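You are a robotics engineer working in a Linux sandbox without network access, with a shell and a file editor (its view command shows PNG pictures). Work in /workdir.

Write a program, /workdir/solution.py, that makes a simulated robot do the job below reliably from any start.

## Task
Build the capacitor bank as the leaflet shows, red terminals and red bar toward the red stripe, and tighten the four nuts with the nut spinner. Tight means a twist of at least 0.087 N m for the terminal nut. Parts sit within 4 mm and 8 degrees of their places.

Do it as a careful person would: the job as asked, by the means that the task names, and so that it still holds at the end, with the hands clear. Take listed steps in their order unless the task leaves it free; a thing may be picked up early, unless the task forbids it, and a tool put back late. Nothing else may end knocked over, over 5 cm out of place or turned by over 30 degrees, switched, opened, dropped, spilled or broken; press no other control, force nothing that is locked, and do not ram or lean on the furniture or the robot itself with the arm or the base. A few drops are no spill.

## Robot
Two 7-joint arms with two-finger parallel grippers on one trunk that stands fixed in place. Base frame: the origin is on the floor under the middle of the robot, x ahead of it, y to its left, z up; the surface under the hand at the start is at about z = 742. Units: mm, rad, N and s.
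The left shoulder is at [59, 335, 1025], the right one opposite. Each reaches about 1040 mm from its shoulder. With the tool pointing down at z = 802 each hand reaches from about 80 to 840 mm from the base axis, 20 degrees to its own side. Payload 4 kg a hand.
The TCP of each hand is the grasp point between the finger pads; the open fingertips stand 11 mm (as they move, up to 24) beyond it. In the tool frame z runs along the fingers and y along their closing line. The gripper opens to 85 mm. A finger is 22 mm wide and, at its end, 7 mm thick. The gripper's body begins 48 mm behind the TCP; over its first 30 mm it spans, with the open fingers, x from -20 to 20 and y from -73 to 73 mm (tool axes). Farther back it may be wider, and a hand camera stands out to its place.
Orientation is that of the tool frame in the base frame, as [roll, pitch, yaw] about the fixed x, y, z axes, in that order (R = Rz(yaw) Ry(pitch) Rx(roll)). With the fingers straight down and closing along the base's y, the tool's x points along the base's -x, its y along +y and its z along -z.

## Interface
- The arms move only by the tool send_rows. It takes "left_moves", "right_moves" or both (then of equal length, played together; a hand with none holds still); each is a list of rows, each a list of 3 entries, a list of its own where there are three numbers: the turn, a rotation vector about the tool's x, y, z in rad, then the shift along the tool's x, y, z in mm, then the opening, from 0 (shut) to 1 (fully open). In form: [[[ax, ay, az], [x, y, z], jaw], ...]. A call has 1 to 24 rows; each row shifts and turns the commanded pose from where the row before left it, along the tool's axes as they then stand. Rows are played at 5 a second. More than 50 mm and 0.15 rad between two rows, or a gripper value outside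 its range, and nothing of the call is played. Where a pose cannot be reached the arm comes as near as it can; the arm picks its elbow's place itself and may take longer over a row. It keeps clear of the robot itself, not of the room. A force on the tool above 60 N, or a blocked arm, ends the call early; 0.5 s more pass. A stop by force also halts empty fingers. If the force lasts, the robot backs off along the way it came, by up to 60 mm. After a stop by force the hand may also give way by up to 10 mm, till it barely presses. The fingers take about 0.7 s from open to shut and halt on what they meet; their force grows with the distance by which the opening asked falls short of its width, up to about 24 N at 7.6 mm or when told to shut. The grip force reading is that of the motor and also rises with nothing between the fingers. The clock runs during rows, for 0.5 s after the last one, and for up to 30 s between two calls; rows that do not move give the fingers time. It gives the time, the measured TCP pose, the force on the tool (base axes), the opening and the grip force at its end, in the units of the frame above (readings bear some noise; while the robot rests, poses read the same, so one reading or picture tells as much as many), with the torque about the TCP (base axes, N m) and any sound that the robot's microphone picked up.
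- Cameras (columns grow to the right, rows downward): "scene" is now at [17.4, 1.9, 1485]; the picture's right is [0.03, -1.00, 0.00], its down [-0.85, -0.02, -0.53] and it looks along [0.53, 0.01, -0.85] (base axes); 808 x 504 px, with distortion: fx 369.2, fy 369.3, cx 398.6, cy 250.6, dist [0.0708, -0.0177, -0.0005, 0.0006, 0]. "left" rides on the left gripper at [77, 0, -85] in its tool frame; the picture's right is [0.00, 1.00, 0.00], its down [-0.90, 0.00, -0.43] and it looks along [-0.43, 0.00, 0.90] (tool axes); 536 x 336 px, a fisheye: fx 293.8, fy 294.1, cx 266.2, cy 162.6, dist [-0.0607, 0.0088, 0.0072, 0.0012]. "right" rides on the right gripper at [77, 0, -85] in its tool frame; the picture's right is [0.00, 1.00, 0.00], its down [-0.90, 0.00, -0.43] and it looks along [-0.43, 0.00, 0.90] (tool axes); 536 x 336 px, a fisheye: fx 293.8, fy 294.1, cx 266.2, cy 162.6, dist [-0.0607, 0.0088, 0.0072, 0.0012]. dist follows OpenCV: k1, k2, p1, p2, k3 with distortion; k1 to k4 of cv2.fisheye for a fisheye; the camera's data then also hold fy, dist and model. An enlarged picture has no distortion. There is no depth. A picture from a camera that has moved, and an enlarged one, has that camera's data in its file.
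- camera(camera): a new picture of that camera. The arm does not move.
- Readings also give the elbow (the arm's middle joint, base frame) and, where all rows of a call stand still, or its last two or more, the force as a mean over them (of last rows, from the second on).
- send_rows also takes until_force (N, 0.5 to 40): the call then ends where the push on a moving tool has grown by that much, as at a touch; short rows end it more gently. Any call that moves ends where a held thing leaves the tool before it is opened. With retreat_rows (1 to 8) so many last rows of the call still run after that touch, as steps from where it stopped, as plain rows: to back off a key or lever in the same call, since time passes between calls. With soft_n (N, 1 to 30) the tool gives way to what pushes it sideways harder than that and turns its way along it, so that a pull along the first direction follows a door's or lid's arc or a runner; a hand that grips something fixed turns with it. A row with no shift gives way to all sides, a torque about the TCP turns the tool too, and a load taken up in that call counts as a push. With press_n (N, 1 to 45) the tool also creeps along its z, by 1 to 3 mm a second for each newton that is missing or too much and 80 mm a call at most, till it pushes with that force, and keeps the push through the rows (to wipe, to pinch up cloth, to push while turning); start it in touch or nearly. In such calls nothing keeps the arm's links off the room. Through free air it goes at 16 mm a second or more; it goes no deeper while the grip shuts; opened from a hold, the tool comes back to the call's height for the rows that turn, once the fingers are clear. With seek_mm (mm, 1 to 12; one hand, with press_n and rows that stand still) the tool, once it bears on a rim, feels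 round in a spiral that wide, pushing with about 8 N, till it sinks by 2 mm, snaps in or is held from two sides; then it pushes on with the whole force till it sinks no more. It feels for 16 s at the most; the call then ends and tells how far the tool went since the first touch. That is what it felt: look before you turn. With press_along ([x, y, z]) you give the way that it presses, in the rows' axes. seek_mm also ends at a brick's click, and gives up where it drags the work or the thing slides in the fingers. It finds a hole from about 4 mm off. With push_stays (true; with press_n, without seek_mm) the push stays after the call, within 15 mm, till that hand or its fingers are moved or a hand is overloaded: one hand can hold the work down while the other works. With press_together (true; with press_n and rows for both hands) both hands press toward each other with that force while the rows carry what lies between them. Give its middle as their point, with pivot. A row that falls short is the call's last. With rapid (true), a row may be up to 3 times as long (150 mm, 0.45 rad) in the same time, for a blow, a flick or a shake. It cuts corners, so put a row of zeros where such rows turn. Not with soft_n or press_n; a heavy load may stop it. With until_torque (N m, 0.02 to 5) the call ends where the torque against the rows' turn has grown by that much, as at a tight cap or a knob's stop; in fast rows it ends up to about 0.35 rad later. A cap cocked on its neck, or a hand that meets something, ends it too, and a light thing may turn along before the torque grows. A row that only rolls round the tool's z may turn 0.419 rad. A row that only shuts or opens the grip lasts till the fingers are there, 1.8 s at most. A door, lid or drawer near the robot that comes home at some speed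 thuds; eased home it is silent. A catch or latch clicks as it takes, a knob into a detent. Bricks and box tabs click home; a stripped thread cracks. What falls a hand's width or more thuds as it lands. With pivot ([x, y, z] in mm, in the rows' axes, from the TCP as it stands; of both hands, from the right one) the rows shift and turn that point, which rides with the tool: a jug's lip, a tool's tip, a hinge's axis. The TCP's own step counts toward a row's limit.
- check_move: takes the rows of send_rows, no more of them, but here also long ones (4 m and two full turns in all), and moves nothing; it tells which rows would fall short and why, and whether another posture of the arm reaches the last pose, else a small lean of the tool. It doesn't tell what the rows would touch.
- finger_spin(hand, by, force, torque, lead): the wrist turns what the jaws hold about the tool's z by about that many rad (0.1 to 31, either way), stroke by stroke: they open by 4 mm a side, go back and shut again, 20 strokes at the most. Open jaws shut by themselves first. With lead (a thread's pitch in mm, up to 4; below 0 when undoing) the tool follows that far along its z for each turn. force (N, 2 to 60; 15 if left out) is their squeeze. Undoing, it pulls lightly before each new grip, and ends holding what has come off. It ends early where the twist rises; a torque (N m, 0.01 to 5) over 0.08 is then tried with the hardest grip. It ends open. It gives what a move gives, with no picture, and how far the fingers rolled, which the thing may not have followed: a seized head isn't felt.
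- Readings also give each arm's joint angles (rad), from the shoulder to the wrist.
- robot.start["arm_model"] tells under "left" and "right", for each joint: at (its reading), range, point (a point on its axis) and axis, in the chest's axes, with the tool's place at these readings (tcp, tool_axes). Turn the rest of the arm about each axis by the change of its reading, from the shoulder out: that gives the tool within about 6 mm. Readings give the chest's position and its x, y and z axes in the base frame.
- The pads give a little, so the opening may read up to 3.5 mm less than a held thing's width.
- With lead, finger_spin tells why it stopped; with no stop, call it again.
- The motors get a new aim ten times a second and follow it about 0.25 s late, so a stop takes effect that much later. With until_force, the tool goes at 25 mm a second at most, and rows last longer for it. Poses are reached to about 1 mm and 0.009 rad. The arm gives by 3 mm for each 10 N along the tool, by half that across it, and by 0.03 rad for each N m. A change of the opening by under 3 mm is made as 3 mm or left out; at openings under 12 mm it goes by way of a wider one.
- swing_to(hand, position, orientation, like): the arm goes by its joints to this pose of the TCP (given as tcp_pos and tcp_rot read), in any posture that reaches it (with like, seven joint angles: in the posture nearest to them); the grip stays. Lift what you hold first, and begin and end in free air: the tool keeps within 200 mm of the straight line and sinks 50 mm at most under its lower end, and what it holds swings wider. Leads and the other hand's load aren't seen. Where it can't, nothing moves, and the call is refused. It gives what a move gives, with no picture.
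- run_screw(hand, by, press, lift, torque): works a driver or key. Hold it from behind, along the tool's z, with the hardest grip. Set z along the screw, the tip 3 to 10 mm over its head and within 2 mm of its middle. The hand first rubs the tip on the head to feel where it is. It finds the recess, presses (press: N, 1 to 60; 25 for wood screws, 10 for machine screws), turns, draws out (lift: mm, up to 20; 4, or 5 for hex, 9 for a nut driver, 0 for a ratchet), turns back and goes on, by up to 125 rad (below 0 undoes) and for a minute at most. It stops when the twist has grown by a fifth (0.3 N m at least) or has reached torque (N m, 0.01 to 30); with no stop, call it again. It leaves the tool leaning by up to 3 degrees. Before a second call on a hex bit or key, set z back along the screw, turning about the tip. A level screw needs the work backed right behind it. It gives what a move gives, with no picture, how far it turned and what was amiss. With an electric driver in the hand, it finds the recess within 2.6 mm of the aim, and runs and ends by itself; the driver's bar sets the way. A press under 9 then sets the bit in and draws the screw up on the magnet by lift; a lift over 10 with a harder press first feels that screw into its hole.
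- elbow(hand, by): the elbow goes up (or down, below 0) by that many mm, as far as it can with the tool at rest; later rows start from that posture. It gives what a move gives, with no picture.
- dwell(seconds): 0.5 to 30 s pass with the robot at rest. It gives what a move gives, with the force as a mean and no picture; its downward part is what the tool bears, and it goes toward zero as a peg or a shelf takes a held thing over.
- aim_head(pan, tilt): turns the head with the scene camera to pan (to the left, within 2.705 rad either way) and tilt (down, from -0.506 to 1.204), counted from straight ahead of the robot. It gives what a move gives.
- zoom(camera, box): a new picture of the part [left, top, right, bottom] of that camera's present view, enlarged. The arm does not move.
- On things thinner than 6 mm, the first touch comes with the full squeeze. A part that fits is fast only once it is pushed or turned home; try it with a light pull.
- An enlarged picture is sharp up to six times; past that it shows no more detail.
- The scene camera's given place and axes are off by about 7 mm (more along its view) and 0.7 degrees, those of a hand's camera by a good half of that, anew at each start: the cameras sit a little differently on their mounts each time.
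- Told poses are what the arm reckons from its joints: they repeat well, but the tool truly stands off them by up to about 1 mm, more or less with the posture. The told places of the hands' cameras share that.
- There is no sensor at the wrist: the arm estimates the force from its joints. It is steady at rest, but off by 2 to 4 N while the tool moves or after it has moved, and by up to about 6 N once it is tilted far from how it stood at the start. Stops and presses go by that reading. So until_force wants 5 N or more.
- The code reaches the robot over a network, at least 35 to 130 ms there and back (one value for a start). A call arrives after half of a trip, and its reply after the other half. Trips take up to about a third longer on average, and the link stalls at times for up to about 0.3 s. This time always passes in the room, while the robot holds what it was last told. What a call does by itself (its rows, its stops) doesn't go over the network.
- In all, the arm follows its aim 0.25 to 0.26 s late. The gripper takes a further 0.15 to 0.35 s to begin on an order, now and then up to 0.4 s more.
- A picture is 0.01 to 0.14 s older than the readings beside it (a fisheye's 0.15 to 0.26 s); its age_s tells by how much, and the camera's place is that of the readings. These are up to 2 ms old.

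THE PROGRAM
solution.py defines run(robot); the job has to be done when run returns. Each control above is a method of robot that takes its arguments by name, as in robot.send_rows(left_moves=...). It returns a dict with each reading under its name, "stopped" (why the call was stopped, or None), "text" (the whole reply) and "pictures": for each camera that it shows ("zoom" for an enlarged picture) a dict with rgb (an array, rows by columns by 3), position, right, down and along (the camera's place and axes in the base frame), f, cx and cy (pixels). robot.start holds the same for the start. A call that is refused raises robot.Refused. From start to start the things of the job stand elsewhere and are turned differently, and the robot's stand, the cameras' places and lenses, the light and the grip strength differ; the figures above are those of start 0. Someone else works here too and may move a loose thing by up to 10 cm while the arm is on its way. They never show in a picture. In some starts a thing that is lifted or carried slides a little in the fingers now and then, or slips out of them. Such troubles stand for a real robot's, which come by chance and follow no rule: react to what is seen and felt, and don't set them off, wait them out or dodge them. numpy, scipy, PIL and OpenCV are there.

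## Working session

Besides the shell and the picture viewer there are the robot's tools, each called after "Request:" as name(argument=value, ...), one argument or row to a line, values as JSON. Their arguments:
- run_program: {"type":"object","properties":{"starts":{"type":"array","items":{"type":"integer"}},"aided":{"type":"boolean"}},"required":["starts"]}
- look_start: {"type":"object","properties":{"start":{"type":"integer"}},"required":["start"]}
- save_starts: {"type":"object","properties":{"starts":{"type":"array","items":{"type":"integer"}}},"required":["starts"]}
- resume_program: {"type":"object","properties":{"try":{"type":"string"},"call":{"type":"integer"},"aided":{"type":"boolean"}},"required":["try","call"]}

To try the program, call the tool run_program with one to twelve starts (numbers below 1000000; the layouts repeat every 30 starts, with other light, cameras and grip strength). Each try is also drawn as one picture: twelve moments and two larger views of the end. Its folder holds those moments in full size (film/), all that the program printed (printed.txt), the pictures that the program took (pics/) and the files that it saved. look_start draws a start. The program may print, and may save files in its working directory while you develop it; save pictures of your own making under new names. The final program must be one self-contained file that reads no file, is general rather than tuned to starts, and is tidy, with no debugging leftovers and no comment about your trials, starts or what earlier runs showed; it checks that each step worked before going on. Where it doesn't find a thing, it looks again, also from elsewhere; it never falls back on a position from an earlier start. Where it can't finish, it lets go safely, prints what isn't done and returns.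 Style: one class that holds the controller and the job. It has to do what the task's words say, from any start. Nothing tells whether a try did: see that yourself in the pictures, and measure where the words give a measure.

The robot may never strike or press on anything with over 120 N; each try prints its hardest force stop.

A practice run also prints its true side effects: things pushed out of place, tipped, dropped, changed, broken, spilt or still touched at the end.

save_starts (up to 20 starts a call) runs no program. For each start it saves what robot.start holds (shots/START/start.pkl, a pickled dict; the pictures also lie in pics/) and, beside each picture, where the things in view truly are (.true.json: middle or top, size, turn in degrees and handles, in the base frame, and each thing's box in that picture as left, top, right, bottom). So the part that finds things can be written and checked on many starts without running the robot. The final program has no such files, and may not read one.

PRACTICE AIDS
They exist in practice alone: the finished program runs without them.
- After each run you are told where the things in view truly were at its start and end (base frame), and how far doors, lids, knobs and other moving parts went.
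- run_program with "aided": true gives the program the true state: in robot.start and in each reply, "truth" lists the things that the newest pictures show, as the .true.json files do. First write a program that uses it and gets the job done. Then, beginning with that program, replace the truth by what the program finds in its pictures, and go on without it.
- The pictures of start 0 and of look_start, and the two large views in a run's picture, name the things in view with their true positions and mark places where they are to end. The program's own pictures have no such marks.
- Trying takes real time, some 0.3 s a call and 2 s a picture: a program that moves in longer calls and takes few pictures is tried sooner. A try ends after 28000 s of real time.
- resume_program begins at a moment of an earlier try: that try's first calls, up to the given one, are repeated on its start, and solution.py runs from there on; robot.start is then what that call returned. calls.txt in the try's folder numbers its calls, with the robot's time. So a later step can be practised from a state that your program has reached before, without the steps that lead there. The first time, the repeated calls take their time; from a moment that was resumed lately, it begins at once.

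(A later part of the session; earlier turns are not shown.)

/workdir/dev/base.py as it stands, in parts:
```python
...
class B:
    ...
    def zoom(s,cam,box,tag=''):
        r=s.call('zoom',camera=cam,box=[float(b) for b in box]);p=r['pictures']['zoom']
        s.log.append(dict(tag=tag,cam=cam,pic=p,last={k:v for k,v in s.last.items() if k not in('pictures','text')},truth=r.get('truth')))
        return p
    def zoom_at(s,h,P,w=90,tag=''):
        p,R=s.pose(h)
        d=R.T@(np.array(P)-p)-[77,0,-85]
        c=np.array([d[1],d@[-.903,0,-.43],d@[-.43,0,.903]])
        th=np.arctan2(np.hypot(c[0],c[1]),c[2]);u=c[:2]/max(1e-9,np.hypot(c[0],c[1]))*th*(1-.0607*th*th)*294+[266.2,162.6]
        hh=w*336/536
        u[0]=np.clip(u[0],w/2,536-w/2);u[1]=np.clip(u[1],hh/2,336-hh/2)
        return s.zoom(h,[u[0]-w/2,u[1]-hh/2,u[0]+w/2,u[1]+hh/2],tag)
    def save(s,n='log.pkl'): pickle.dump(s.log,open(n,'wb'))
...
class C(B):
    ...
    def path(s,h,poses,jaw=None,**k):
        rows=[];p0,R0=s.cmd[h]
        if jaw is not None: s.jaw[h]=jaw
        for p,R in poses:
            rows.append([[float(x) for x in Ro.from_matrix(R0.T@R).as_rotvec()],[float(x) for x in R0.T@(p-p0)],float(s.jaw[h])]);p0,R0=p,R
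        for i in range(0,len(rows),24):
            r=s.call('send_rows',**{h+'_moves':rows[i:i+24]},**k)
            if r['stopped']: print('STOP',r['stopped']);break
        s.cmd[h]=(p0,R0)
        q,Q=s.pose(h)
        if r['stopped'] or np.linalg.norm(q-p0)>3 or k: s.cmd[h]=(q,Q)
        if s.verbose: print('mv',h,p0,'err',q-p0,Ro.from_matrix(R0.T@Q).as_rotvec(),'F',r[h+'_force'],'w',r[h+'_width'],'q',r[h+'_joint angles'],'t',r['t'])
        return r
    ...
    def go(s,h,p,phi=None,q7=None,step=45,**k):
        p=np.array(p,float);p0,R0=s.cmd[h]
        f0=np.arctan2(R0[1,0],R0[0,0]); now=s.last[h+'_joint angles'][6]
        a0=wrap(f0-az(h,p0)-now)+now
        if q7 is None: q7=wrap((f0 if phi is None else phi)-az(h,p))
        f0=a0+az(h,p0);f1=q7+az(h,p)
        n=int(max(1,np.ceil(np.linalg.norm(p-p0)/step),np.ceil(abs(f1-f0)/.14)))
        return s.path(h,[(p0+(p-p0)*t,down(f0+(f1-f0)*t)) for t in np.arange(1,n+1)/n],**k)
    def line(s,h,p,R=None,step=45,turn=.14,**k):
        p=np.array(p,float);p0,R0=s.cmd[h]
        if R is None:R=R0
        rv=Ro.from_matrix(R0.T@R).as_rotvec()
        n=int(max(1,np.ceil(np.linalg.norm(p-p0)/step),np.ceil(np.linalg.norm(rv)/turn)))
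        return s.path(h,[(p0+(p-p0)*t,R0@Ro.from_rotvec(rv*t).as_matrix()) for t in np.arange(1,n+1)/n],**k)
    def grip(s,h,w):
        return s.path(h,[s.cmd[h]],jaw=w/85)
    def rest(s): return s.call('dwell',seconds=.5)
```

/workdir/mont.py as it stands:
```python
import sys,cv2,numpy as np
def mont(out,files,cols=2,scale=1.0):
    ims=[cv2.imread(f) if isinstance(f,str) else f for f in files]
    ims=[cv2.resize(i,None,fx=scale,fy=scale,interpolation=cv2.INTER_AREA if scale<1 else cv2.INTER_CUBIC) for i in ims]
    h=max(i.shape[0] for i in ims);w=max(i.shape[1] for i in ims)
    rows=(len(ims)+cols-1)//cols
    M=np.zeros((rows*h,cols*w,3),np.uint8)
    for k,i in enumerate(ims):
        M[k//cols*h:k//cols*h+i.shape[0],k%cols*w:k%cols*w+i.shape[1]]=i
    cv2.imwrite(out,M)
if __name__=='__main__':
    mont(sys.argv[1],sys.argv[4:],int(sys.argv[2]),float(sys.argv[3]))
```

```bash
cd /workdir; cat runs/005*/printed.txt | cut -c1-220 | head -32
```

```text
[0.356, 0.377, 0.749, 1.501, -0.258, 1.365, -2.731]
mv left [ 300.  520. 1000.] err [ 30.3 -19.3   6.2] [ 0.005 -0.002  0.373] F [1.0, 0.5, -1.2] w 85.1 q [0.265, 1.196, 2.328, 1.943, -0.874, 2.049, -3.061] t 5.2
[0.41, 0.499, -0.326, 1.438, 0.162, 1.23, 2.389]
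mv right [ 300. -520. 1000.] err [-0.2 -0.6  0.4] [0.    0.003 0.004] F [-0.2, 0.2, -0.2] w 85.1 q [-0.337, 0.045, 0.361, 1.972, -0.023, 1.126, 1.548] t 10.1
mv right [405.  76. 900.] err [-0.1  0.3  0.2] [ 0.004  0.006 -0.001] F [-2.2, -0.5, -2.0] w 85.1 q [0.609, 0.71, -0.459, 1.389, 0.326, 1.124, 2.459] t 14.8
mv right [405.  76. 900.] err [ 0.3 -0.1  1.2] [ 0.004 -0.002  0.001] F [-1.8, -0.1, -0.7] w 85.1 q [0.723, 0.674, -0.246, 1.398, 0.175, 1.094, 1.672] t 17.9
mv right [405.  76. 900.] err [0.3 0.  0.8] [ 0.002 -0.002  0.001] F [-2.0, 0.1, -0.3] w 85.1 q [0.859, 0.654, -0.007, 1.407, 0.005, 1.082, 0.902] t 20.9
mv right [405.  76. 900.] err [ 0.4 -0.2  0.4] [0.005 0.    0.002] F [-1.5, -0.2, -0.5] w 85.1 q [0.993, 0.656, 0.229, 1.415, -0.164, 1.087, 0.134] t 24.0
mv right [405.  76. 900.] err [ 0.3 -0.3  0.1] [ 0.004 -0.004  0.005] F [0.1, -1.0, -0.9] w 85.1 q [1.115, 0.675, 0.44, 1.424, -0.307, 1.11, -0.654] t 27.1
mv right [405.  76. 900.] err [ 0.5 -0.4 -0.2] [0.002 0.002 0.003] F [-1.6, -0.5, -1.6] w 85.1 q [1.246, 0.719, 0.679, 1.431, -0.468, 1.155, -1.431] t 30.2
mv right [405.  76. 900.] err [0.7 0.  0.6] [0.002 0.002 0.006] F [-1.5, 0.9, -1.6] w 85.1 q [1.351, 0.785, 0.902, 1.431, -0.627, 1.229, -2.215] t 33.3
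mv right [465.  76. 880.] err [ 0.1 -0.4  0.2] [-0.004  0.    -0.   ] F [-1.1, -2.5, -0.7] w 85.1 q [1.136, 0.841, 0.709, 1.278, -0.545, 1.218, -1.616] t 36.1
mv right [345.  76. 880.] err [ 0.  -0.2  0.4] [ 0.002  0.004 -0.   ] F [0.3, 0.3, -0.4] w 85.1 q [1.234, 0.625, 0.442, 1.597, -0.304, 0.984, -0.733] t 39.6
mv right [405. 136. 960.] err [ 1.2 -0.3  0.2] [0.    0.003 0.003] F [-0.3, 0.2, -1.8] w 85.1 q [1.035, 0.71, 0.216, 1.108, -0.145, 1.335, 0.098] t 42.8
mv right [405.  16. 960.] err [0.7 0.  0.7] [-0.005 -0.     0.001] F [-0.9, -1.0, 0.0] w 85.1 q [0.805, 0.492, 0.031, 1.487, -0.014, 1.157, 1.021] t 45.9
mv right [ 405.   76. 1020.] err [ 0.1 -0.2 -0.4] [-0.004  0.002  0.005] F [-1.1, 1.0, -2.4] w 85.1 q [0.73, 0.572, -0.246, 1.176, 0.131, 1.405, 1.908] t 49.2
mv right [405.  76. 870.] err [0.6 0.2 0.9] [-0.004 -0.     0.004] F [-0.6, -0.9, -0.6] w 85.1 q [0.74, 0.703, -0.209, 1.445, 0.157, 1.007, 1.883] t 51.7
mv right [405.  76. 920.] err [ 0.1  0.2 -0.2] [0.002 0.    0.002] F [-0.3, -0.1, -0.4] w 85.1 q [1.031, 0.639, 0.291, 1.389, -0.192, 1.14, 0.154] t 56.4
mv right [455.644  33.365 906.58 ] err [-0.244 -0.165 -0.18 ] [-0.    -0.001 -0.003] F [-1.1, -0.7, -1.1] w 85.1 q [0.609, 0.744, 0.15, 1.302, -0.489, 1.297, 0.565] t 57.5
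mv right [354.356 118.635 906.58 ] err [ 16.544 -13.235   0.12 ] [ 0.127 -0.003  0.001] F [-1.7, -1.4, -0.6] w 85.1 q [1.333, 0.714, 0.422, 1.363, -0.003, 1.15, -0.129] t 60.4
mv right [362.365  25.356 906.58 ] err [-0.665 -0.156 -0.68 ] [-0.008 -0.     0.   ] F [-0.8, 0.1, -1.2] w 85.1 q [1.038, 0.325, 0.216, 2.086, -0.209, 0.346, 0.204] t 62.9
mv right [447.635 126.644 906.58 ] err [-26.935 -31.744  -0.88 ] [-0.001  0.252 -0.002] F [-0.7, 0.6, 0.0] w 85.1 q [0.939, 0.813, 0.162, 1.091, -0.112, 1.395, 0.08] t 65.9
mv right [405.  76. 920.] err [-0.7 -0.5  0.8] [-0.002  0.003  0.   ] F [-1.4, -0.5, 0.2] w 85.1 q [0.96, 0.628, 0.161, 1.391, -0.103, 1.127, 0.086] t 68.1
mv right [ 300. -520. 1000.] err [-1.2 -0.5  1.3] [0.004 0.002 0.001] F [-2.6, -0.9, -1.5] w 85.1 q [0.152, 0.042, 0.878, 1.984, -0.038, 1.129, 0.086] t 71.7
mv left [405.  76. 900.] err [-75.1 423.3 105.3] [-0.004 -0.007 -3.008] F [-0.5, 2.0, -0.4] w 85.1 q [0.271, 1.196, 2.328, 1.946, -0.871, 2.046, -3.061] t 72.4
mv left [405.  76. 900.] err [-76.2 423.1 104.6] [0.007 0.005 2.367] F [-0.5, 0.9, -0.1] w 85.1 q [0.269, 1.197, 2.33, 1.951, -0.871, 2.046, -3.065] t 74.3
mv left [405.  76. 900.] err [-76.9 421.  103.5] [0.007 0.002 1.466] F [-0.7, 1.2, 0.6] w 85.1 q [0.274, 1.199, 2.332, 1.958, -0.867, 2.044, -3.063] t 76.2
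mv left [405.  76. 900.] err [-77.9 417.2 102. ] [ 0.006 -0.     0.558] F [-1.3, 1.5, 0.5] w 85.1 q [0.281, 1.204, 2.339, 1.969, -0.864, 2.046, -3.068] t 78.0
mv left [405.  76. 900.] err [-75.6 396.5  95.8] [ 0.007 -0.004 -0.316] F [-1.8, 1.9, 0.3] w 85.1 q [0.34, 1.223, 2.361, 2.004, -0.85, 2.049, -3.063] t 79.9
mv left [405.  76. 900.] err [-41.6 210.   51.1] [ 0.007  0.001 -0.637] F [-1.1, 1.7, -1.0] w 85.1 q [0.937, 1.33, 2.332, 2.098, -0.922, 2.051, -3.058] t 82.8
mv left [405.  76. 900.] err [ 0.5 -0.9  0.5] [0.001 0.005 0.005] F [-1.4, 1.9, -0.8] w 85.1 q [1.438, 1.204, 1.829, 1.813, -1.145, 1.719, -2.48] t 86.7
mv left [465.  76. 880.] err [-9.6  0.8  3.7] [-0.001 -0.     0.135] F [-1.1, 0.7, -1.2] w 85.1 q [1.241, 1.487, 2.066, 1.702, -1.408, 2.049, -3.06] t 89.9
```

```bash
cd /workdir; python3 - <<'E'
s=open('dev/base.py').read()
s=s.replace("now=s.last[h+'_joint angles'][6]","now=s.last[h+'_joint angles'][6]*(1 if h=='right' else -1)")
s=s.replace("        if r['stopped'] or np.linalg.norm(q-p0)>3 or k: s.cmd[h]=(q,Q)","        if r['stopped'] or np.linalg.norm(q-p0)>3 or k: s.cmd[h]=(q,Q); print('   note:',s.notes(r))")
s+='''
    def notes(s,r):
        return [l for l in r['text'].split('\\n') if not l.startswith(('left_','right_','t:','chest','head','left joints','right joints'))]
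    def park(s):
        for h,y in(('left',520),('right',-520)):
            now=s.last[h+'_joint angles'][6]*(1 if h=='right' else -1)
            s.go(h,[300,y,1000],q7=1.5*np.sign(now))
'''
open('dev/base.py','w').write(s)
E
cat > dev/e3.py <<'E'
def run(robot):
    b=C(robot)
    c=np.array([405,76,750.])
    b.park()
    park={'left':[300,520,1000],'right':[300,-520,1000]}
    for h in ('left',):
        for q7 in np.linspace(2.7,-2.7,7):
            b.go(h,[405,76,900],q7=q7);b.rest()
            b.zoom_at(h,c,270,'roll')
        for d,z,q7 in(((60,0),880,-2),((-60,0),880,-1),((0,60),960,0),((0,-60),960,1),((0,0),1020,2),((0,0),870,2)):
            b.go(h,[405+d[0],76+d[1],z],q7=q7);b.rest()
            b.zoom_at(h,c,270,'shift')
        b.go(h,[405,76,920],q7=0);p,R=b.cmd[h]
        for rv in([.4,0,0],[-.4,0,0],[0,.4,0],[0,-.4,0]):
            Q=R@Ro.from_rotvec(rv).as_matrix()
            b.line(h,c-Q[:,2]*170,Q);b.rest()
            b.zoom_at(h,c,270,'tilt')
        b.line(h,p,R)
        c=np.array([432,217,825.])
        for q7 in(-2,0,2):
            b.go(h,[432,217,900],q7=q7);b.rest();b.zoom_at(h,c,150,'cap')
        p,R=b.cmd[h];b.line(h,p-R[:,0]*77);b.rest();b.zoom_at(h,c,120,'cap')
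        b.go(h,[480,0,1000],phi=np.pi/2)
        for w in(85,40,12,0):
            b.grip(h,w);b.rest();b.zoom(h,[100,0,436,336] if w>50 else [166,136,366,336],'fing')
        b.zoom('scene',[330,20,630,207],'gr')
        b.grip(h,85);b.zoom('scene',[330,20,630,207],'gr')
        b.go(h,park[h],q7=0)
    h='right'
    for q7,c in((1.5,[427,-194,757]),(-1.5,[427,-194,757]),(0,[590,-214,750]),(1.5,[590,-214,750]),(1.5,[495,-202,750])):
        b.go(h,[c[0],c[1],900],q7=q7);b.rest();b.zoom_at(h,c,330 if c[0]==495 else 180,'spin')
    b.save()
E
cat dev/base.py dev/e3.py > solution.py
```

```text
(no output)
```

Request:
run_program(
  starts=[1],
  aided=true,
)

```text
start 1: the program ran to its end; ended at 117 s after 99 calls; force stops 0; side effects: none; picture: runs/006_start1/film.png
truly, at the start (base frame, mm): capacitor clamp plate middle [405.0, 76.0, 756.0], turned -100.0 degrees; brown stud capacitor middle [432.0, 217.0, 790.0], turned 10.0 degrees; brown stud capacitor middle [265.0, 259.0, 790.0], turned 57.0 degrees; cream insulating barrier middle [484.0, 313.0, 753.0], turned -86.0 degrees; red bus bar middle [277.0, 156.0, 755.0], turned 65.0 degrees; blue bus bar middle [324.0, -80.0, 755.0], turned 133.0 degrees; terminal nut middle [551.0, 65.0, 760.0], turned -84.0 degrees; terminal nut middle [556.0, 23.0, 760.0], turned -84.0 degrees; terminal nut middle [560.0, -18.0, 760.0], turned -84.0 degrees; terminal nut middle [565.0, -60.0, 760.0], turned -84.0 degrees; wooden peg holder middle [558.0, 3.0, 752.0], turned -84.0 degrees; nut spinner middle [495.0, -202.0, 757.0], turned -7.0 degrees; capacitor bank leaflet middle [744.0, 23.0, 874.0], turned -86.0 degrees; yellow test lead middle [395.0, -373.0, 744.0]; green test lead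 middle [285.0, -373.0, 744.0]; tested charger middle [632.0, -400.0, 786.0], turned -90.0 degrees
truly, at the end (base frame, mm): capacitor clamp plate middle [405.0, 76.0, 756.0], turned -100.0 degrees; brown stud capacitor middle [432.0, 217.0, 790.0], turned 10.0 degrees; brown stud capacitor middle [265.0, 259.0, 790.0], turned 57.0 degrees; cream insulating barrier middle [484.0, 313.0, 753.0], turned -86.0 degrees; red bus bar middle [277.0, 156.0, 755.0], turned 65.0 degrees; blue bus bar middle [324.0, -80.0, 755.0], turned 133.0 degrees; terminal nut middle [551.0, 65.0, 760.0], turned -84.0 degrees; terminal nut middle [556.0, 23.0, 760.0], turned -84.0 degrees; terminal nut middle [560.0, -18.0, 760.0], turned -84.0 degrees; terminal nut middle [565.0, -60.0, 760.0], turned -84.0 degrees; nut spinner middle [495.0, -202.0, 757.0], turned -7.0 degrees; yellow test lead middle [395.0, -373.0, 744.0]; wooden peg holder middle [558.0, 3.0, 752.0], turned -84.0 degrees; tested charger middle [632.0, -400.0, 786.0], turned -90.0 degrees; green test lead middle [285.0, -373.0, 744.0]; capacitor bank leaflet middle [744.0, 23.0, 874.0], turned -86.0 degrees
.005] F [-1.8, -0.9, -1.6] w 85.1 q [-0.187, 0.459, -0.656, 1.908, 0.358, 0.888, 1.663] t 68.1
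mv left [432. 217. 900.] err [ 0.7 -0.7 -1.5] [-0.006  0.002  0.006] F [-1.0, 0.7, -1.7] w 85.1 q [0.176, 0.382, -0.148, 1.918, 0.068, 0.846, -0.047] t 72.8
mv left [432. 217. 900.] err [ 0.2 -0.2 -0.8] [-0.002 -0.     0.006] F [-1.7, 0.5, -1.8] w 85.1 q [0.55, 0.379, 0.34, 1.932, -0.162, 0.857, -1.812] t 77.5
mv left [441.433 140.58  900.   ] err [ 0.367 -1.08  -1.   ] [-0.002  0.003  0.004] F [-1.1, 1.8, -0.9] w 85.1 q [0.691, 0.452, 0.321, 1.808, -0.169, 0.909, -1.986] t 79.6
mv left [ 480.    0. 1000.] err [-0.2 -0.6 -0.5] [-0.002  0.004 -0.   ] F [-1.2, 1.6, -2.1] w 85.1 q [0.826, 0.576, 0.286, 1.23, -0.155, 1.356, -2.121] t 82.1
mv left [ 480.    0. 1000.] err [-0.2 -0.2 -0.8] [-0.002  0.    -0.   ] F [-1.8, 1.7, -1.9] w 85.1 q [0.822, 0.574, 0.284, 1.234, -0.155, 1.353, -2.119] t 82.8
mv left [ 480.    0. 1000.] err [-0.2 -0.2 -0.8] [-0.002  0.    -0.   ] F [-1.8, 1.5, -1.9] w 40.0 q [0.822, 0.574, 0.284, 1.234, -0.155, 1.353, -2.119] t 85.3
mv left [ 480.    0. 1000.] err [-0.2 -0.2 -0.8] [-0.002  0.    -0.   ] F [-1.7, 1.4, -1.9] w 12.1 q [0.822, 0.574, 0.284, 1.234, -0.155, 1.353, -2.119] t 87.6
mv left [ 480.    0. 1000.] err [-0.2 -0.2 -0.8] [-0.002  0.    -0.   ] F [-1.7, 1.6, -1.8] w 0.0 q [0.822, 0.574, 0.284, 1.234, -0.155, 1.353, -2.119] t 89.9
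mv left [ 480.    0. 1000.] err [-0.2 -0.2 -0.8] [-0.002  0.    -0.   ] F [-1.8, 1.4, -1.8] w 85.1 q [0.822, 0.574, 0.284, 1.234, -0.155, 1.353, -2.119] t 93.0
   note: []
mv left [ 300.  520. 1000.] err [ 2.9 -0.3 -1. ] [-0.004  0.001  0.002] F [-0.9, 0.7, -2.0] w 85.1 q [-0.04, 0.052, 0.67, 1.977, -0.04, 1.122, 0.073] t 97.1
mv right [ 427. -194.  900.] err [0.1 0.9 0.1] [ 0.004 -0.002 -0.001] F [-1.3, -0.2, -1.7] w 85.1 q [0.283, 0.382, -0.096, 1.904, 0.049, 0.86, 1.463] t 99.6
mv right [ 427. -194.  900.] err [0.3 0.  0.8] [ 0.004 -0.002 -0.001] F [-2.2, -1.2, -0.6] w 85.1 q [0.808, 0.412, 0.618, 1.93, -0.307, 0.89, -1.166] t 105.7
mv right [ 590. -214.  900.] err [ 0.  -0.3  0.4] [-0.001 -0.     0.001] F [-2.4, 0.6, -0.1] w 85.1 q [0.353, 0.677, 0.246, 1.379, -0.171, 1.105, 0.141] t 109.5
mv right [ 590. -214.  900.] err [-0.1  0.1  0.9] [-0.002 -0.004  0.   ] F [-0.8, 1.8, 0.0] w 85.1 q [0.143, 0.679, -0.126, 1.368, 0.094, 1.098, 1.44] t 113.4
mv right [ 495. -202.  900.] err [0.3 0.  1.1] [-0.002 -0.006  0.   ] F [-1.7, -1.4, -1.8] w 85.1 q [0.171, 0.503, -0.169, 1.702, 0.106, 0.944, 1.414] t 115.8
```

```bash
cd /workdir; python3 - <<'E'
import pickle,glob
from mont import mont
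L=pickle.load(open(glob.glob('runs/006*/log.pkl')[0],'rb'))
mont('/tmp/a.png',[e['pic']['rgb'][...,::-1] for e in L if e['tag'] in('cap','fing')]+[e['pic']['rgb'][...,::-1] for e in L if e['tag'] in('spin',)][:4],4,.9)
mont('/tmp/b.png',[e['pic']['rgb'][...,::-1] for e in L if e['tag'] in('gr',)],2,1)
E
```

```text
(no output)
```

View /tmp/a.png

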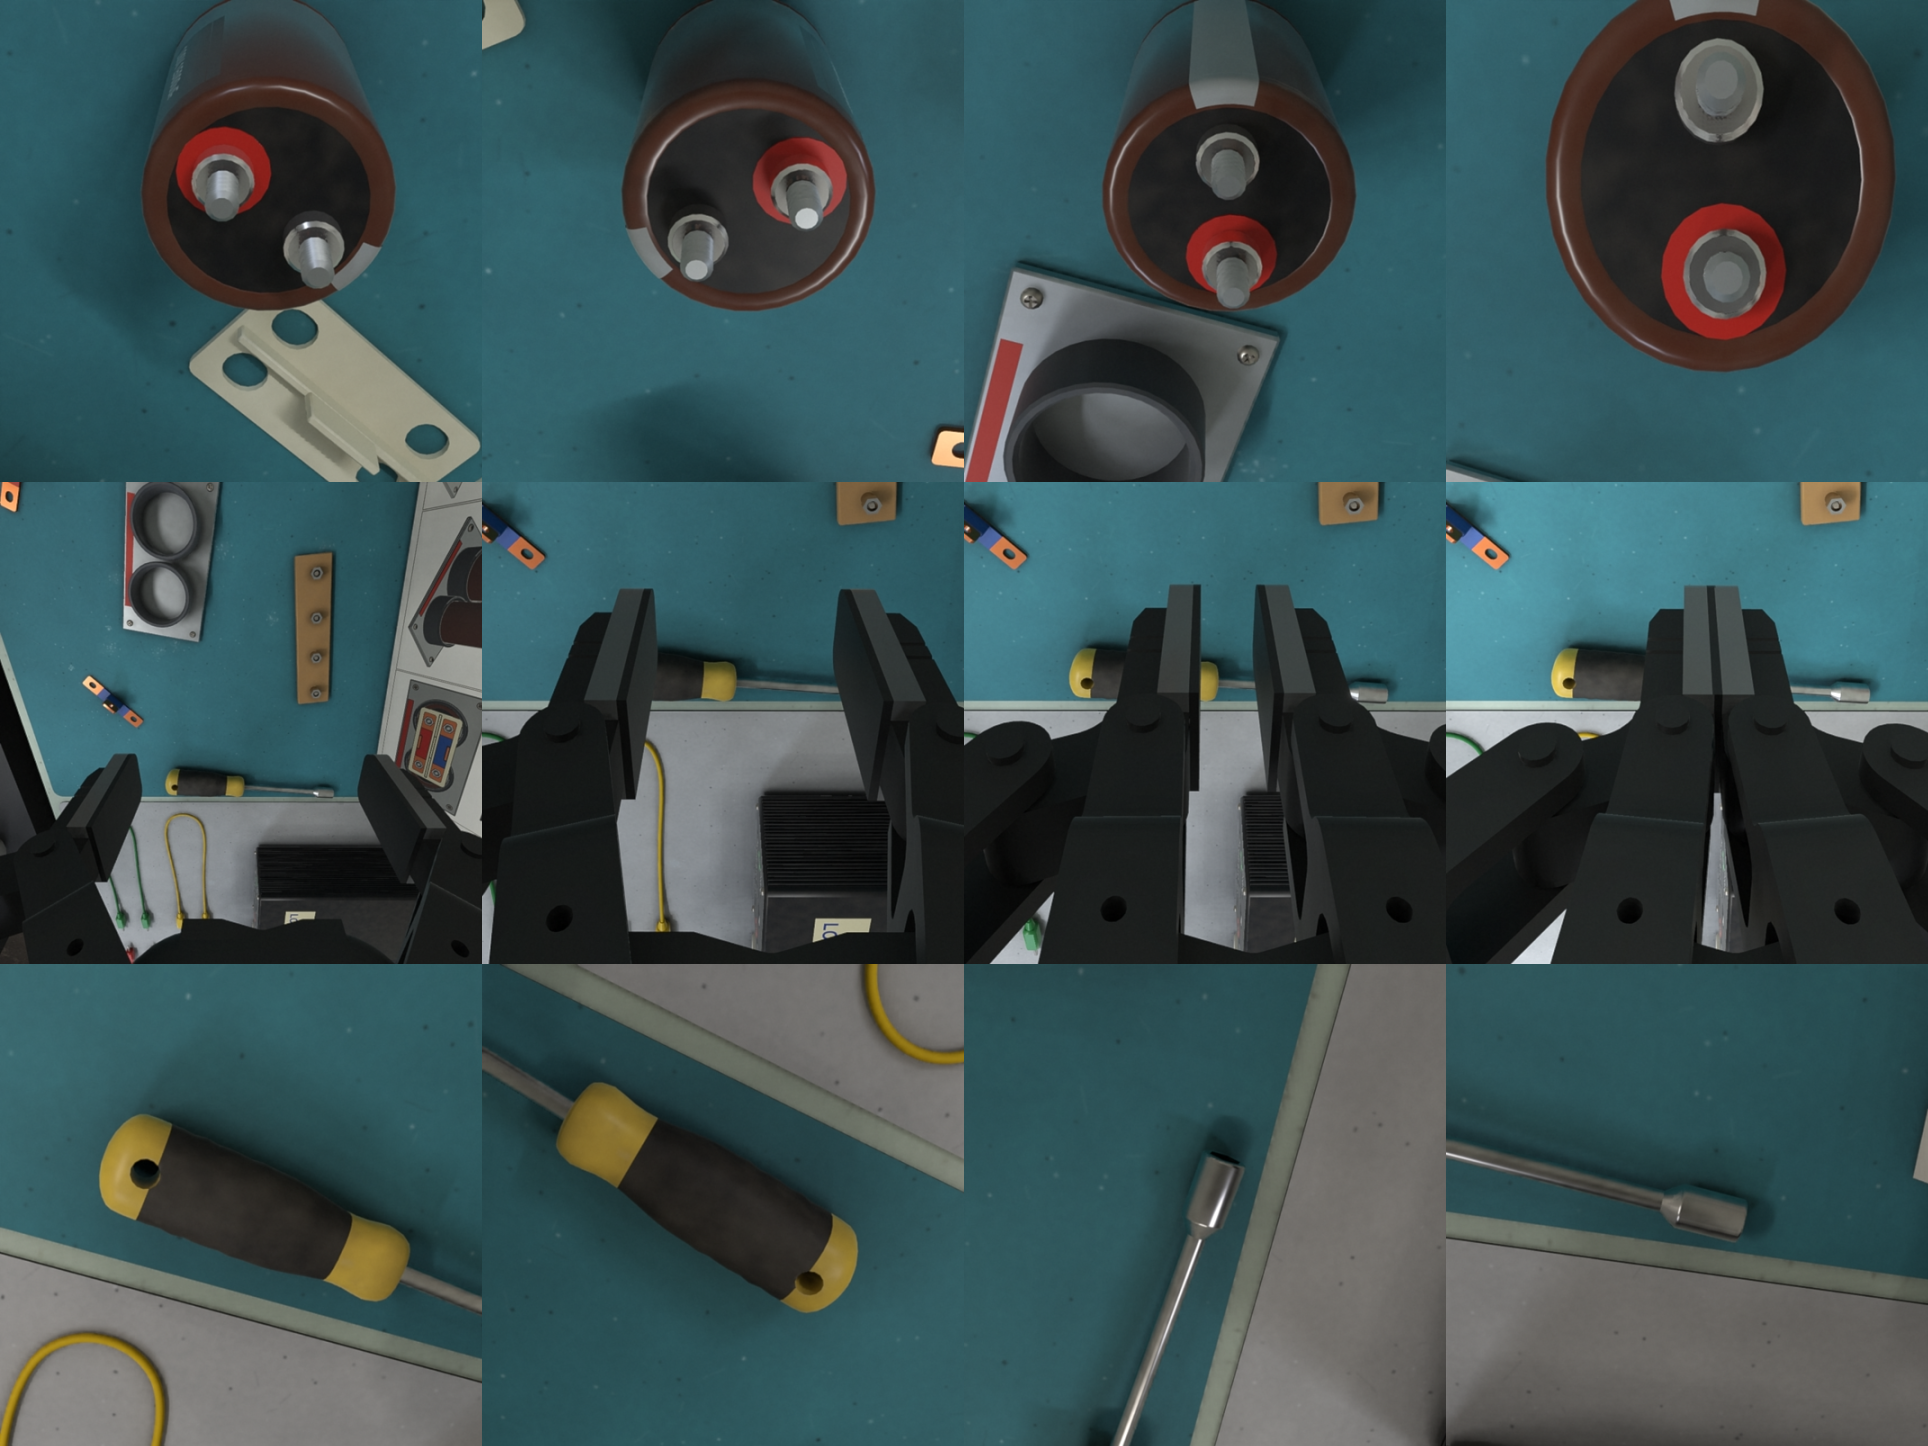

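```bash
cd /workdir; cat > dev/vis.py <<'E'
import numpy as np, cv2, pickle, glob, sys
sys.path.insert(0,'/workdir')
from mont import mont
from scipy.spatial.transform import Rotation as Ro
from scipy.optimize import least_squares
from scipy import ndimage as ndi
np.set_printoptions(precision=3,suppress=True,linewidth=200)
def load(n,f='log.pkl'): return pickle.load(open(glob.glob(f'/workdir/runs/{n:03d}*/{f}')[0],'rb'))
def T6(v):
    T=np.eye(4);T[:3,:3]=Ro.from_rotvec(v[3:6]).as_matrix();T[:3,3]=v[:3];return T
def V6(T): return np.r_[T[:3,3],Ro.from_matrix(T[:3,:3]).as_rotvec()]
def flat(x,y,z,a): return T6([x,y,z,0,0,a])
def camT(p):
    T=np.eye(4);T[:3,:3]=Ro.from_matrix(np.c_[p['right'],p['down'],p['along']]).as_matrix();T[:3,3]=p['position'];return T
def toolT(d,h):
    T=np.eye(4);T[:3,:3]=Ro.from_euler('xyz',d[h+'_tcp_rot']).as_matrix();T[:3,3]=d[h+'_tcp_pos'];return T
inv=np.linalg.inv
def ap(T,P): return np.asarray(P,float)@T[:3,:3].T+T[:3,3]
def proj(p,C,P):
    Q=ap(inv(C),P);return Q[...,:2]/Q[...,2:]*p['f']+[p['cx'],p['cy']]
def ortho(p,C,T,ext,res=.2,grid=10):
    xs=np.arange(-ext[0],ext[0]+1e-6,res);ys=np.arange(ext[1],-ext[1]-1e-6,-res)
    X,Y=np.meshgrid(xs,ys);u=proj(p,C,ap(T,np.dstack([X,Y,0*X]))).astype(np.float32)
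    im=cv2.remap(np.ascontiguousarray(p['rgb'][...,::-1]),u[...,0],u[...,1],cv2.INTER_CUBIC)
    if grid:
        o=im.copy()
        for g in np.arange(-(ext[0]//grid)*grid,ext[0],grid): x=int(round((g+ext[0])/res));o[:,x]=(0,255,255) if g==0 else 255
        for g in np.arange(-(ext[1]//grid)*grid,ext[1],grid): y=int(round((ext[1]-g)/res));o[y]=(0,255,255) if g==0 else 255
        im=cv2.addWeighted(im,.75,o,.25,0)
    return im
def chan(rgb):
    f=rgb.astype(np.float32);r,g,b=f[...,0],f[...,1],f[...,2];s=r+g+b+20
    return dict(warm=(r-(g+b)/2)/s*300,lum=np.log(s)*60,blue=(b-g)/s*300,wl=r-(g+b)/2,ll=s/3)
def circle(c,r,z,n=40,a0=0,a1=2*np.pi):
    a=a0+(np.arange(n)+.5)/n*(a1-a0);N=np.c_[np.cos(a),np.sin(a),0*a]
    return np.array([c[0],c[1],z])+r*N,np.c_[-N[:,1],N[:,0],0*a],N
def seg(a,b,N,n=10):
    a,b=np.array(a,float),np.array(b,float);t=(np.arange(n)[:,None]+.5)/n
    return a+(b-a)*t,np.tile((b-a)/np.linalg.norm(b-a),(n,1)),np.tile(np.array(N,float),(n,1))
def rect(cx,cy,hx,hy,z,m=2,d=3):
    nx,ny=max(2,int(2*hx/d)),max(2,int(2*hy/d))
    S=[seg([cx-hx+m,cy+s*hy,z],[cx+hx-m,cy+s*hy,z],[0,s,0],nx) for s in(1,-1)]+[seg([cx+s*hx,cy-hy+m,z],[cx+s*hx,cy+hy-m,z],[s,0,0],ny) for s in(1,-1)]
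    return tuple(np.vstack(x) for x in zip(*S))
def measure(p,C,T,model,L,ch=None):
    """model: list of ((P,Tan,N),channel,sign) sign=+1: inside higher; 0: any"""
    ch=ch or chan(p['rgb']);out=[]
    for (P,Ta,N),c,sg in model:
        u=proj(p,C,ap(T,P));t=proj(p,C,ap(T,P+.05*Ta))-u;o=proj(p,C,ap(T,P+.05*N))-u
        n=np.c_[-t[:,1],t[:,0]];n/=np.linalg.norm(n,axis=1)[:,None];n*=np.sign((n*o).sum(1))[:,None]
        s=np.arange(-L-2,L+2.1,.5);G=(u[:,None]+s[None,:,None]*n[:,None]).astype(np.float32)
        im=cv2.GaussianBlur(ch[c],(0,0),.8)
        v=cv2.remap(im,G[...,0],G[...,1],cv2.INTER_CUBIC,borderMode=cv2.BORDER_REPLICATE)
        g=v[:,:-4]-v[:,4:];g=g*sg if sg else abs(g);s=s[2:-2]
        k=(g*np.exp(-.5*(s/L)**2))[:,1:-1].argmax(1)+1;i=np.arange(len(k))
        a,b,d=g[i,k-1],g[i,k],g[i,k+1];off=s[k]+.5*np.clip(.5*(a-d)/np.minimum(a-2*b+d,-1e-6),-1,1)
        w=np.clip(b/6,0,1)*(b>2)*((u>3)&(u<532)).all(1)
        out.append((u+off[:,None]*n,n,w))
    return tuple(np.concatenate(x) for x in zip(*out))
def pts(model): return np.vstack([m[0][0] for m in model])
def draw(p,C,T,model,sc=2):
    im=cv2.resize(p['rgb'][...,::-1],None,fx=sc,fy=sc,interpolation=cv2.INTER_CUBIC)
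    for u in proj(p,C,ap(T,pts(model))): cv2.circle(im,tuple(int(x) for x in np.round((u+.5)*sc-.5)),1,(0,255,0),-1)
    return im
E
python3 - <<'E'
import sys;sys.path.insert(0,'dev')
from vis import *
L=load(6);e=L[3];p=e['pic'];C=camT(p)
a=[ortho(p,C,flat(405,76,z,np.radians(-100)),(85,50)) for z in(746,771)]
L3=load(3)
e=L3[0];p=e['pic'];a.append(ortho(p,camT(p),flat(484,313,744,np.radians(-86)),(51,30),.12,5))
e=L3[4];p=e['pic'];a.append(ortho(p,camT(p),flat(324,-80,744,np.radians(133)),(51,30),.12,5))
mont('/tmp/a.png',a,2,1)
E
```

```text
(no output)
```

View /tmp/a.png

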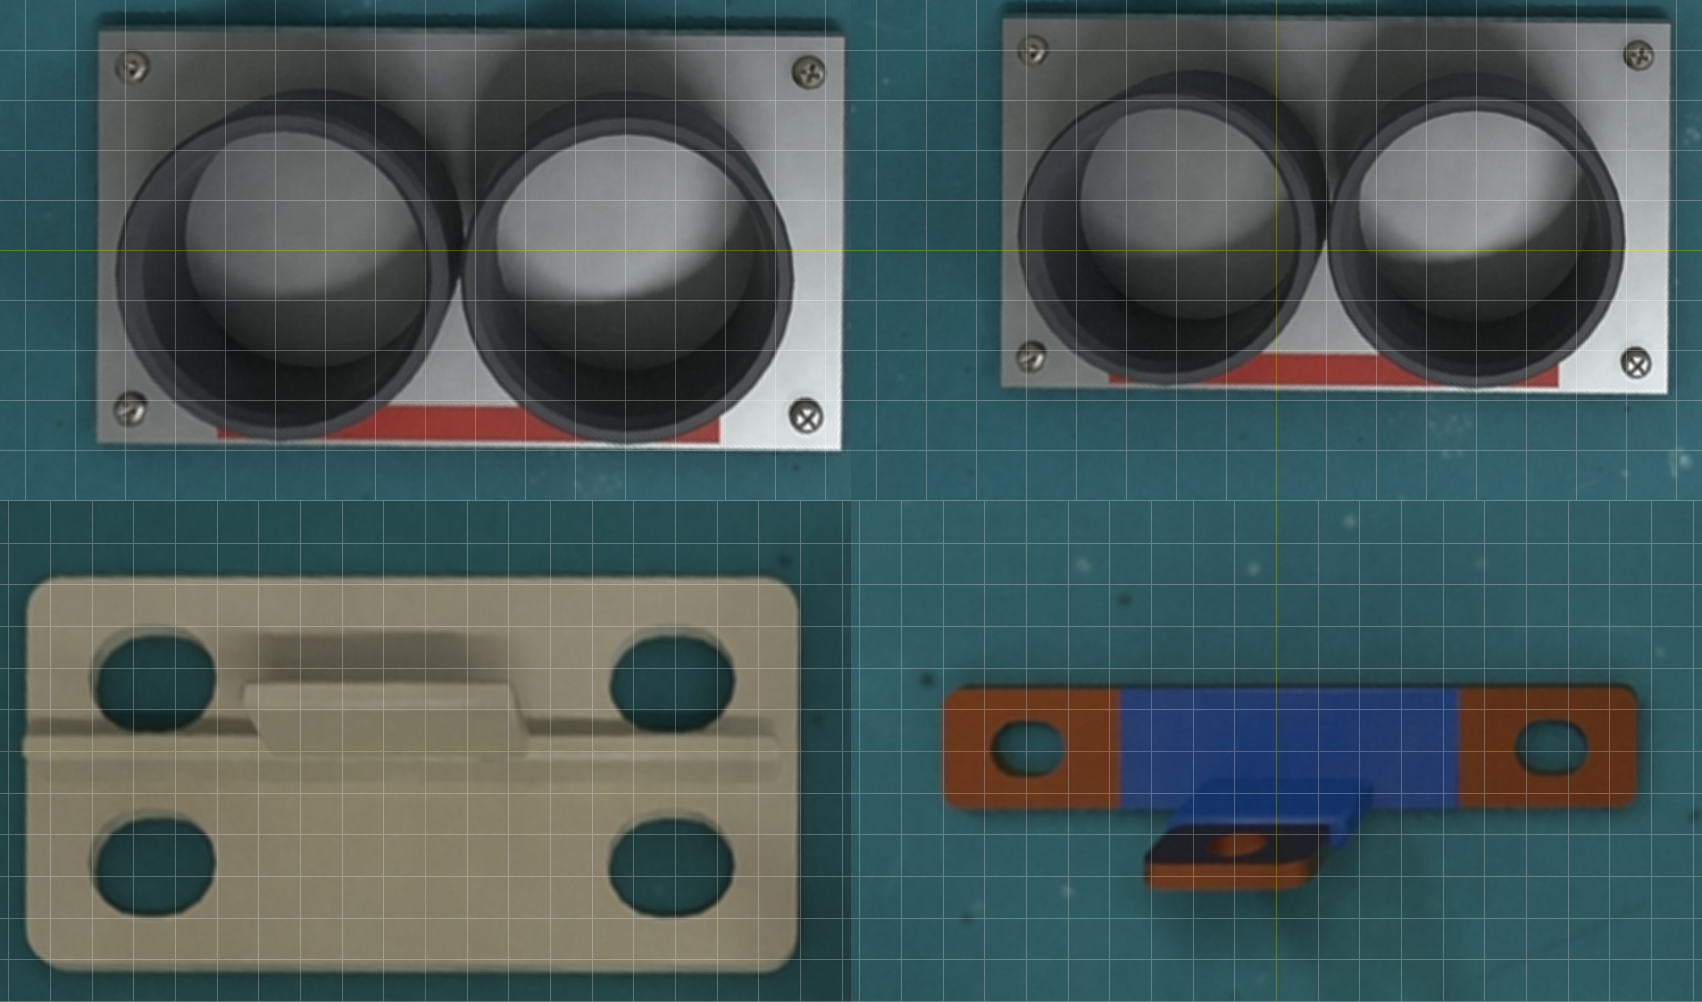

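```bash
cd /workdir; cat > dev/ba.py <<'E'
from vis import *
def blobs(p):
    ch=chan(p['rgb']);m=cv2.GaussianBlur(ch['warm'],(0,0),1.5)<-28
    m&=cv2.GaussianBlur(ch['blue'],(0,0),1.5)<25
    m=cv2.erode(cv2.morphologyEx(m.astype(np.uint8),cv2.MORPH_CLOSE,np.ones((7,7))),np.ones((15,15)))>0
    l=ch['lum'];d=cv2.GaussianBlur(l,(0,0),1.2)-cv2.GaussianBlur(l,(0,0),3);out=[]
    for sg in(1,-1):
        e=d*sg;pk=(e==cv2.dilate(e,np.ones((9,9))))&(e>1.8)&m;pk[:6]=0;pk[-6:]=0;pk[:,:6]=0;pk[:,-6:]=0
        for y,x in zip(*np.nonzero(pk)):
            dx=.5*(e[y,x-1]-e[y,x+1])/(e[y,x-1]-2*e[y,x]+e[y,x+1]);dy=.5*(e[y-1,x]-e[y+1,x])/(e[y-1,x]-2*e[y,x]+e[y+1,x])
            out.append((x+dx,y+dy,sg))
    return np.array(out)
def back(p,C,u,z):
    d=np.c_[(u[:,0]-p['cx'])/p['f'],(u[:,1]-p['cy'])/p['f'],np.ones(len(u))]@C[:3,:3].T
    return C[:3,3]+d*((z-C[2,3])/d[:,2])[:,None]
def plate_model():
    return [(rect(0,0,75,42,4),'warm',1),(rect(0,-36.5,50,3.5,4,1),'warm',1)]
def calib(L,h):
    x=np.r_[np.zeros(6),405,76,742,np.radians(-100)];mod=plate_model();P=pts(mod)
    chs=[chan(e['pic']['rgb']) for e in L]
    for Ls in(30,20,12,6,3,3):
        M=[measure(e['pic'],camT(e['pic'])@T6(x[:6]),flat(*x[6:]),mod,Ls,ch) for e,ch in zip(L,chs)]
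        def res(x):
            return np.concatenate([((proj(e['pic'],camT(e['pic'])@T6(x[:6]),ap(flat(*x[6:]),P))-u)*n).sum(1)*w for e,(u,n,w) in zip(L,M)])
        r=least_squares(res,x,loss='cauchy',f_scale=Ls/5,x_scale=[1,1,1,.005,.005,.005,1,1,1,.01]);x=r.x
    print(h,'mount',x[:3],np.degrees(x[3:6]),'plate',x[6:9],np.degrees(x[9]),'mad',np.median(abs(r.fun[r.fun!=0])))
    return x
def free(L,x):
    from scipy.spatial import cKDTree
    Cs=[camT(e['pic'])@T6(x[:6]) for e in L];B=[blobs(e['pic']) for e in L];z=x[8]
    C0=[c.copy() for c in Cs]
    for it,tol in enumerate((2,1.5,1,.7,.5,.5)):
        W=[back(e['pic'],C,b,z) for e,C,b in zip(L,Cs,B)]
        A=np.vstack([np.c_[w[:,:2],b[:,2]*100] for w,b in zip(W,B)]);vi=np.concatenate([[i]*len(w) for i,w in enumerate(W)]);U=np.vstack(B)[:,:2]
        pr=np.array([q for q in cKDTree(A).query_pairs(tol) if vi[q[0]]!=vi[q[1]]])
        def res(v):
            Wn=np.vstack([back(e['pic'],C@T6(v[6*i:6*i+6]),b,z) for i,(e,C,b) in enumerate(zip(L,C0,B))])
            return np.r_[(Wn[pr[:,0],:2]-Wn[pr[:,1],:2]).ravel(),(v.reshape(-1,6)*[.1,.1,.1,20,20,20]).ravel()]
        r=least_squares(res,np.concatenate([V6(inv(a)@b) for a,b in zip(C0,Cs)]),loss='soft_l1',f_scale=tol/5,x_scale=np.tile([1,1,1,.005,.005,.005],len(L)),max_nfev=8)
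        Cs=[C@T6(r.x[6*i:6*i+6]) for i,C in enumerate(C0)]
    print(len(pr),np.median(abs(r.fun)))
    return Cs,C0
if __name__=='__main__':
  for n,h in((5,'right'),(6,'left')):
    L=[e for e in load(n) if e['cam']==h and e['tag'] in('roll','shift','tilt')]
    x=calib(L,h);Cs,C0=free(L,x)
    for e,C,c0 in zip(L,Cs,C0):
        Tt=toolT(e['last'],h);m=V6(inv(Tt)@C);t=V6(inv(Tt)@camT(e['pic']))
        d=C@inv(c0);tc=Tt[:3,3]
        print(e['tag'][:4],np.round(e['last'][h+'_joint angles'],1),'told',t[:3].round(1),'true',m[:3].round(1),'dTCP',(ap(d,tc)-tc).round(2),np.degrees(V6(d)[3:]).round(2))
    pickle.dump((x,Cs),open(f'/tmp/ba{n}.pkl','wb'))
E
cd dev; time python3 ba.py
```

```text
right mount [-2.535  2.618  1.728] [0.323 0.411 0.183] plate [404.029  75.276 742.713] -100.32580796303287 mad 0.3512262391285328
12455 0.1211543287350878
roll [ 0.6  0.7 -0.5  1.4  0.3  1.1  2.5] told [ 77.1   0.1 -85.5] true [ 74.   -2.4 -85.1] dTCP [-0. -0. -0.] [-0.  0. -0.]
roll [ 0.7  0.7 -0.2  1.4  0.2  1.1  1.7] told [ 77.3  -0.2 -86. ] true [ 74.2  -2.7 -85.5] dTCP [ 0. -0.  0.] [-0. -0.  0.]
roll [ 0.9  0.7 -0.   1.4  0.   1.1  0.9] told [ 76.7  -0.2 -86.2] true [ 73.6  -2.7 -85.7] dTCP [-0.  0. -0.] [ 0.  0. -0.]
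roll [ 1.   0.7  0.2  1.4 -0.2  1.1  0.1] told [ 76.6  -0.1 -86.1] true [ 73.5  -2.6 -85.7] dTCP [ 0.  0. -0.] [ 0. -0. -0.]
roll [ 1.1  0.7  0.4  1.4 -0.3  1.1 -0.7] told [ 76.3   0.1 -86.1] true [ 73.2  -2.4 -85.6] dTCP [ 0.  0. -0.] [ 0. -0. -0.]
roll [ 1.2  0.7  0.7  1.4 -0.5  1.2 -1.4] told [ 76.6   0.3 -86. ] true [ 73.5  -2.2 -85.6] dTCP [-0. -0.  0.] [-0.  0.  0.]
roll [ 1.3  0.8  0.9  1.4 -0.6  1.2 -2.2] told [ 77.3   0.5 -85.7] true [ 74.2  -2.  -85.3] dTCP [0. 0. 0.] [ 0. -0.  0.]
shif [ 1.1  0.8  0.7  1.3 -0.5  1.2 -1.6] told [ 77.    0.3 -86. ] true [ 73.9  -2.2 -85.6] dTCP [ 0.  0. -0.] [ 0. -0.  0.]
shif [ 1.2  0.6  0.4  1.6 -0.3  1.  -0.7] told [ 76.7   0.3 -86. ] true [ 73.5  -2.2 -85.6] dTCP [-0.  0. -0.] [ 0.  0. -0.]
shif [ 1.   0.7  0.2  1.1 -0.1  1.3  0.1] told [ 76.3  -0.1 -85.8] true [ 73.2  -2.7 -85.3] dTCP [-0. -0.  0.] [-0.  0. -0.]
shif [ 0.8  0.5  0.   1.5 -0.   1.2  1. ] told [ 76.8  -0.4 -86.1] true [ 73.7  -3.  -85.6] dTCP [ 0.  0. -0.] [ 0. -0. -0.]
shif [ 0.7  0.6 -0.2  1.2  0.1  1.4  1.9] told [ 77.3  -0.2 -85.8] true [ 74.2  -2.8 -85.4] dTCP [0. 0. 0.] [ 0. -0.  0.]
shif [ 0.7  0.7 -0.2  1.4  0.2  1.   1.9] told [ 77.4  -0.2 -85.7] true [ 74.3  -2.7 -85.3] dTCP [ 0. -0.  0.] [-0. -0. -0.]
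tilt [ 0.6  0.7  0.2  1.3 -0.5  1.3  0.6] told [ 76.6  -0.6 -85.9] true [ 73.5  -3.1 -85.4] dTCP [-0. -0.  0.] [-0.  0.  0.]
tilt [ 1.3  0.7  0.4  1.4 -0.   1.2 -0.1] told [ 76.5   0.2 -86. ] true [ 73.4  -2.3 -85.6] dTCP [-0. -0.  0.] [-0.  0. -0.]
tilt [ 1.   0.3  0.2  2.1 -0.2  0.4  0.2] told [ 77.4  -0.2 -86.1] true [ 74.3  -2.7 -85.7] dTCP [-0. -0. -0.] [-0.  0. -0.]
tilt [ 0.9  0.8  0.2  1.1 -0.1  1.4  0.1] told [ 76.4  -0.3 -85.9] true [ 73.3  -2.8 -85.5] dTCP [ 0. -0.  0.] [-0. -0.  0.]
left mount [-4.917  4.481  2.475] [-0.402  0.003 -0.169] plate [403.374  74.808 742.436] -100.30890674001269 mad 0.3850747512087662
12184 0.14692160480662153
roll [ 1.   0.5  0.5  1.8 -0.3  0.9 -2.4] told [ 76.8  -1.3 -85.3] true [ 71.7  -6.3 -85. ] dTCP [-0.  0. -0.] [0. 0. 0.]
roll [ 0.8  0.4  0.3  1.8 -0.1  0.9 -1.7] told [ 76.   -0.6 -85. ] true [ 70.9  -5.6 -84.7] dTCP [ 0.  0. -0.] [ 0.  0. -0.]
roll [ 0.7  0.4  0.   1.8 -0.   0.9 -0.9] told [ 75.5   0.6 -85.2] true [ 70.4  -4.3 -84.9] dTCP [ 0.  0. -0.] [ 0. -0. -0.]
roll [ 0.5  0.5 -0.2  1.8  0.1  0.9 -0.1] told [ 76.5   1.2 -85.1] true [ 71.4  -3.7 -84.8] dTCP [-0.  0.  0.] [ 0.  0. -0.]
roll [ 0.3  0.5 -0.4  1.8  0.2  0.9  0.7] told [ 77.6   1.1 -85. ] true [ 72.5  -3.8 -84.7] dTCP [-0.  0.  0.] [0. 0. 0.]
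roll [ 0.2  0.5 -0.7  1.8  0.4  1.   1.4] told [ 78.3   0.2 -85.2] true [ 73.2  -4.7 -84.9] dTCP [ 0. -0.  0.] [-0. -0. -0.]
roll [ 0.   0.6 -0.9  1.8  0.6  1.   2.2] told [ 78.   -0.6 -85.2] true [ 72.9  -5.5 -84.9] dTCP [ 0. -0.  0.] [-0. -0. -0.]
shif [ 0.1  0.7 -0.7  1.6  0.5  1.   1.6] told [ 78.1   0.1 -85.2] true [ 73.   -4.9 -84.9] dTCP [0. 0. 0.] [ 0. -0.  0.]
shif [ 0.4  0.4 -0.5  2.   0.3  0.8  0.7] told [ 77.5   0.8 -85.1] true [ 72.4  -4.1 -84.8] dTCP [-0.  0.  0.] [0. 0. 0.]
shif [ 0.4  0.3 -0.2  1.8  0.1  1.  -0.1] told [ 76.3   1.2 -85.2] true [ 71.2  -3.7 -84.9] dTCP [-0.  0.  0.] [ 0.  0. -0.]
shif [ 0.7  0.4 -0.1  1.6  0.   1.1 -1. ] told [ 75.6   0.2 -85. ] true [ 70.5  -4.7 -84.7] dTCP [-0. -0.  0.] [-0.  0.  0.]
shif [ 0.8  0.3  0.2  1.6 -0.1  1.3 -1.9] told [ 76.1  -0.7 -85.3] true [ 71.   -5.6 -85. ] dTCP [-0. -0.  0.] [-0.  0.  0.]
shif [ 0.7  0.5  0.2  1.8 -0.1  0.8 -1.9] told [ 76.4  -1.  -85. ] true [ 71.3  -5.9 -84.7] dTCP [ 0. -0.  0.] [-0. -0.  0.]
tilt [ 1.   0.6 -0.1  1.7  0.5  1.1 -0.7] told [ 75.9   0.8 -85.8] true [ 70.8  -4.1 -85.5] dTCP [ 0. -0. -0.] [-0. -0. -0.]
tilt [-0.1  0.6 -0.5  1.7 -0.1  1.1  0.4] told [ 76.4   1.2 -84.8] true [ 71.3  -3.7 -84.5] dTCP [ 0.  0. -0.] [ 0. -0.  0.]
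tilt [ 0.3  0.1 -0.3  2.4  0.2  0.3 -0.2] told [ 76.4   1.1 -85.3] true [ 71.3  -3.8 -84.9] dTCP [-0. -0.  0.] [-0.  0. -0.]
tilt [ 0.6  0.9 -0.2  1.1  0.1  1.6 -0.1] told [ 76.2   1.2 -85. ] true [ 71.1  -3.7 -84.7] dTCP [ 0.  0. -0.] [ 0. -0. -0.]
real	0m9.354s
user	0m15.828s
sys	0m0.479s
```

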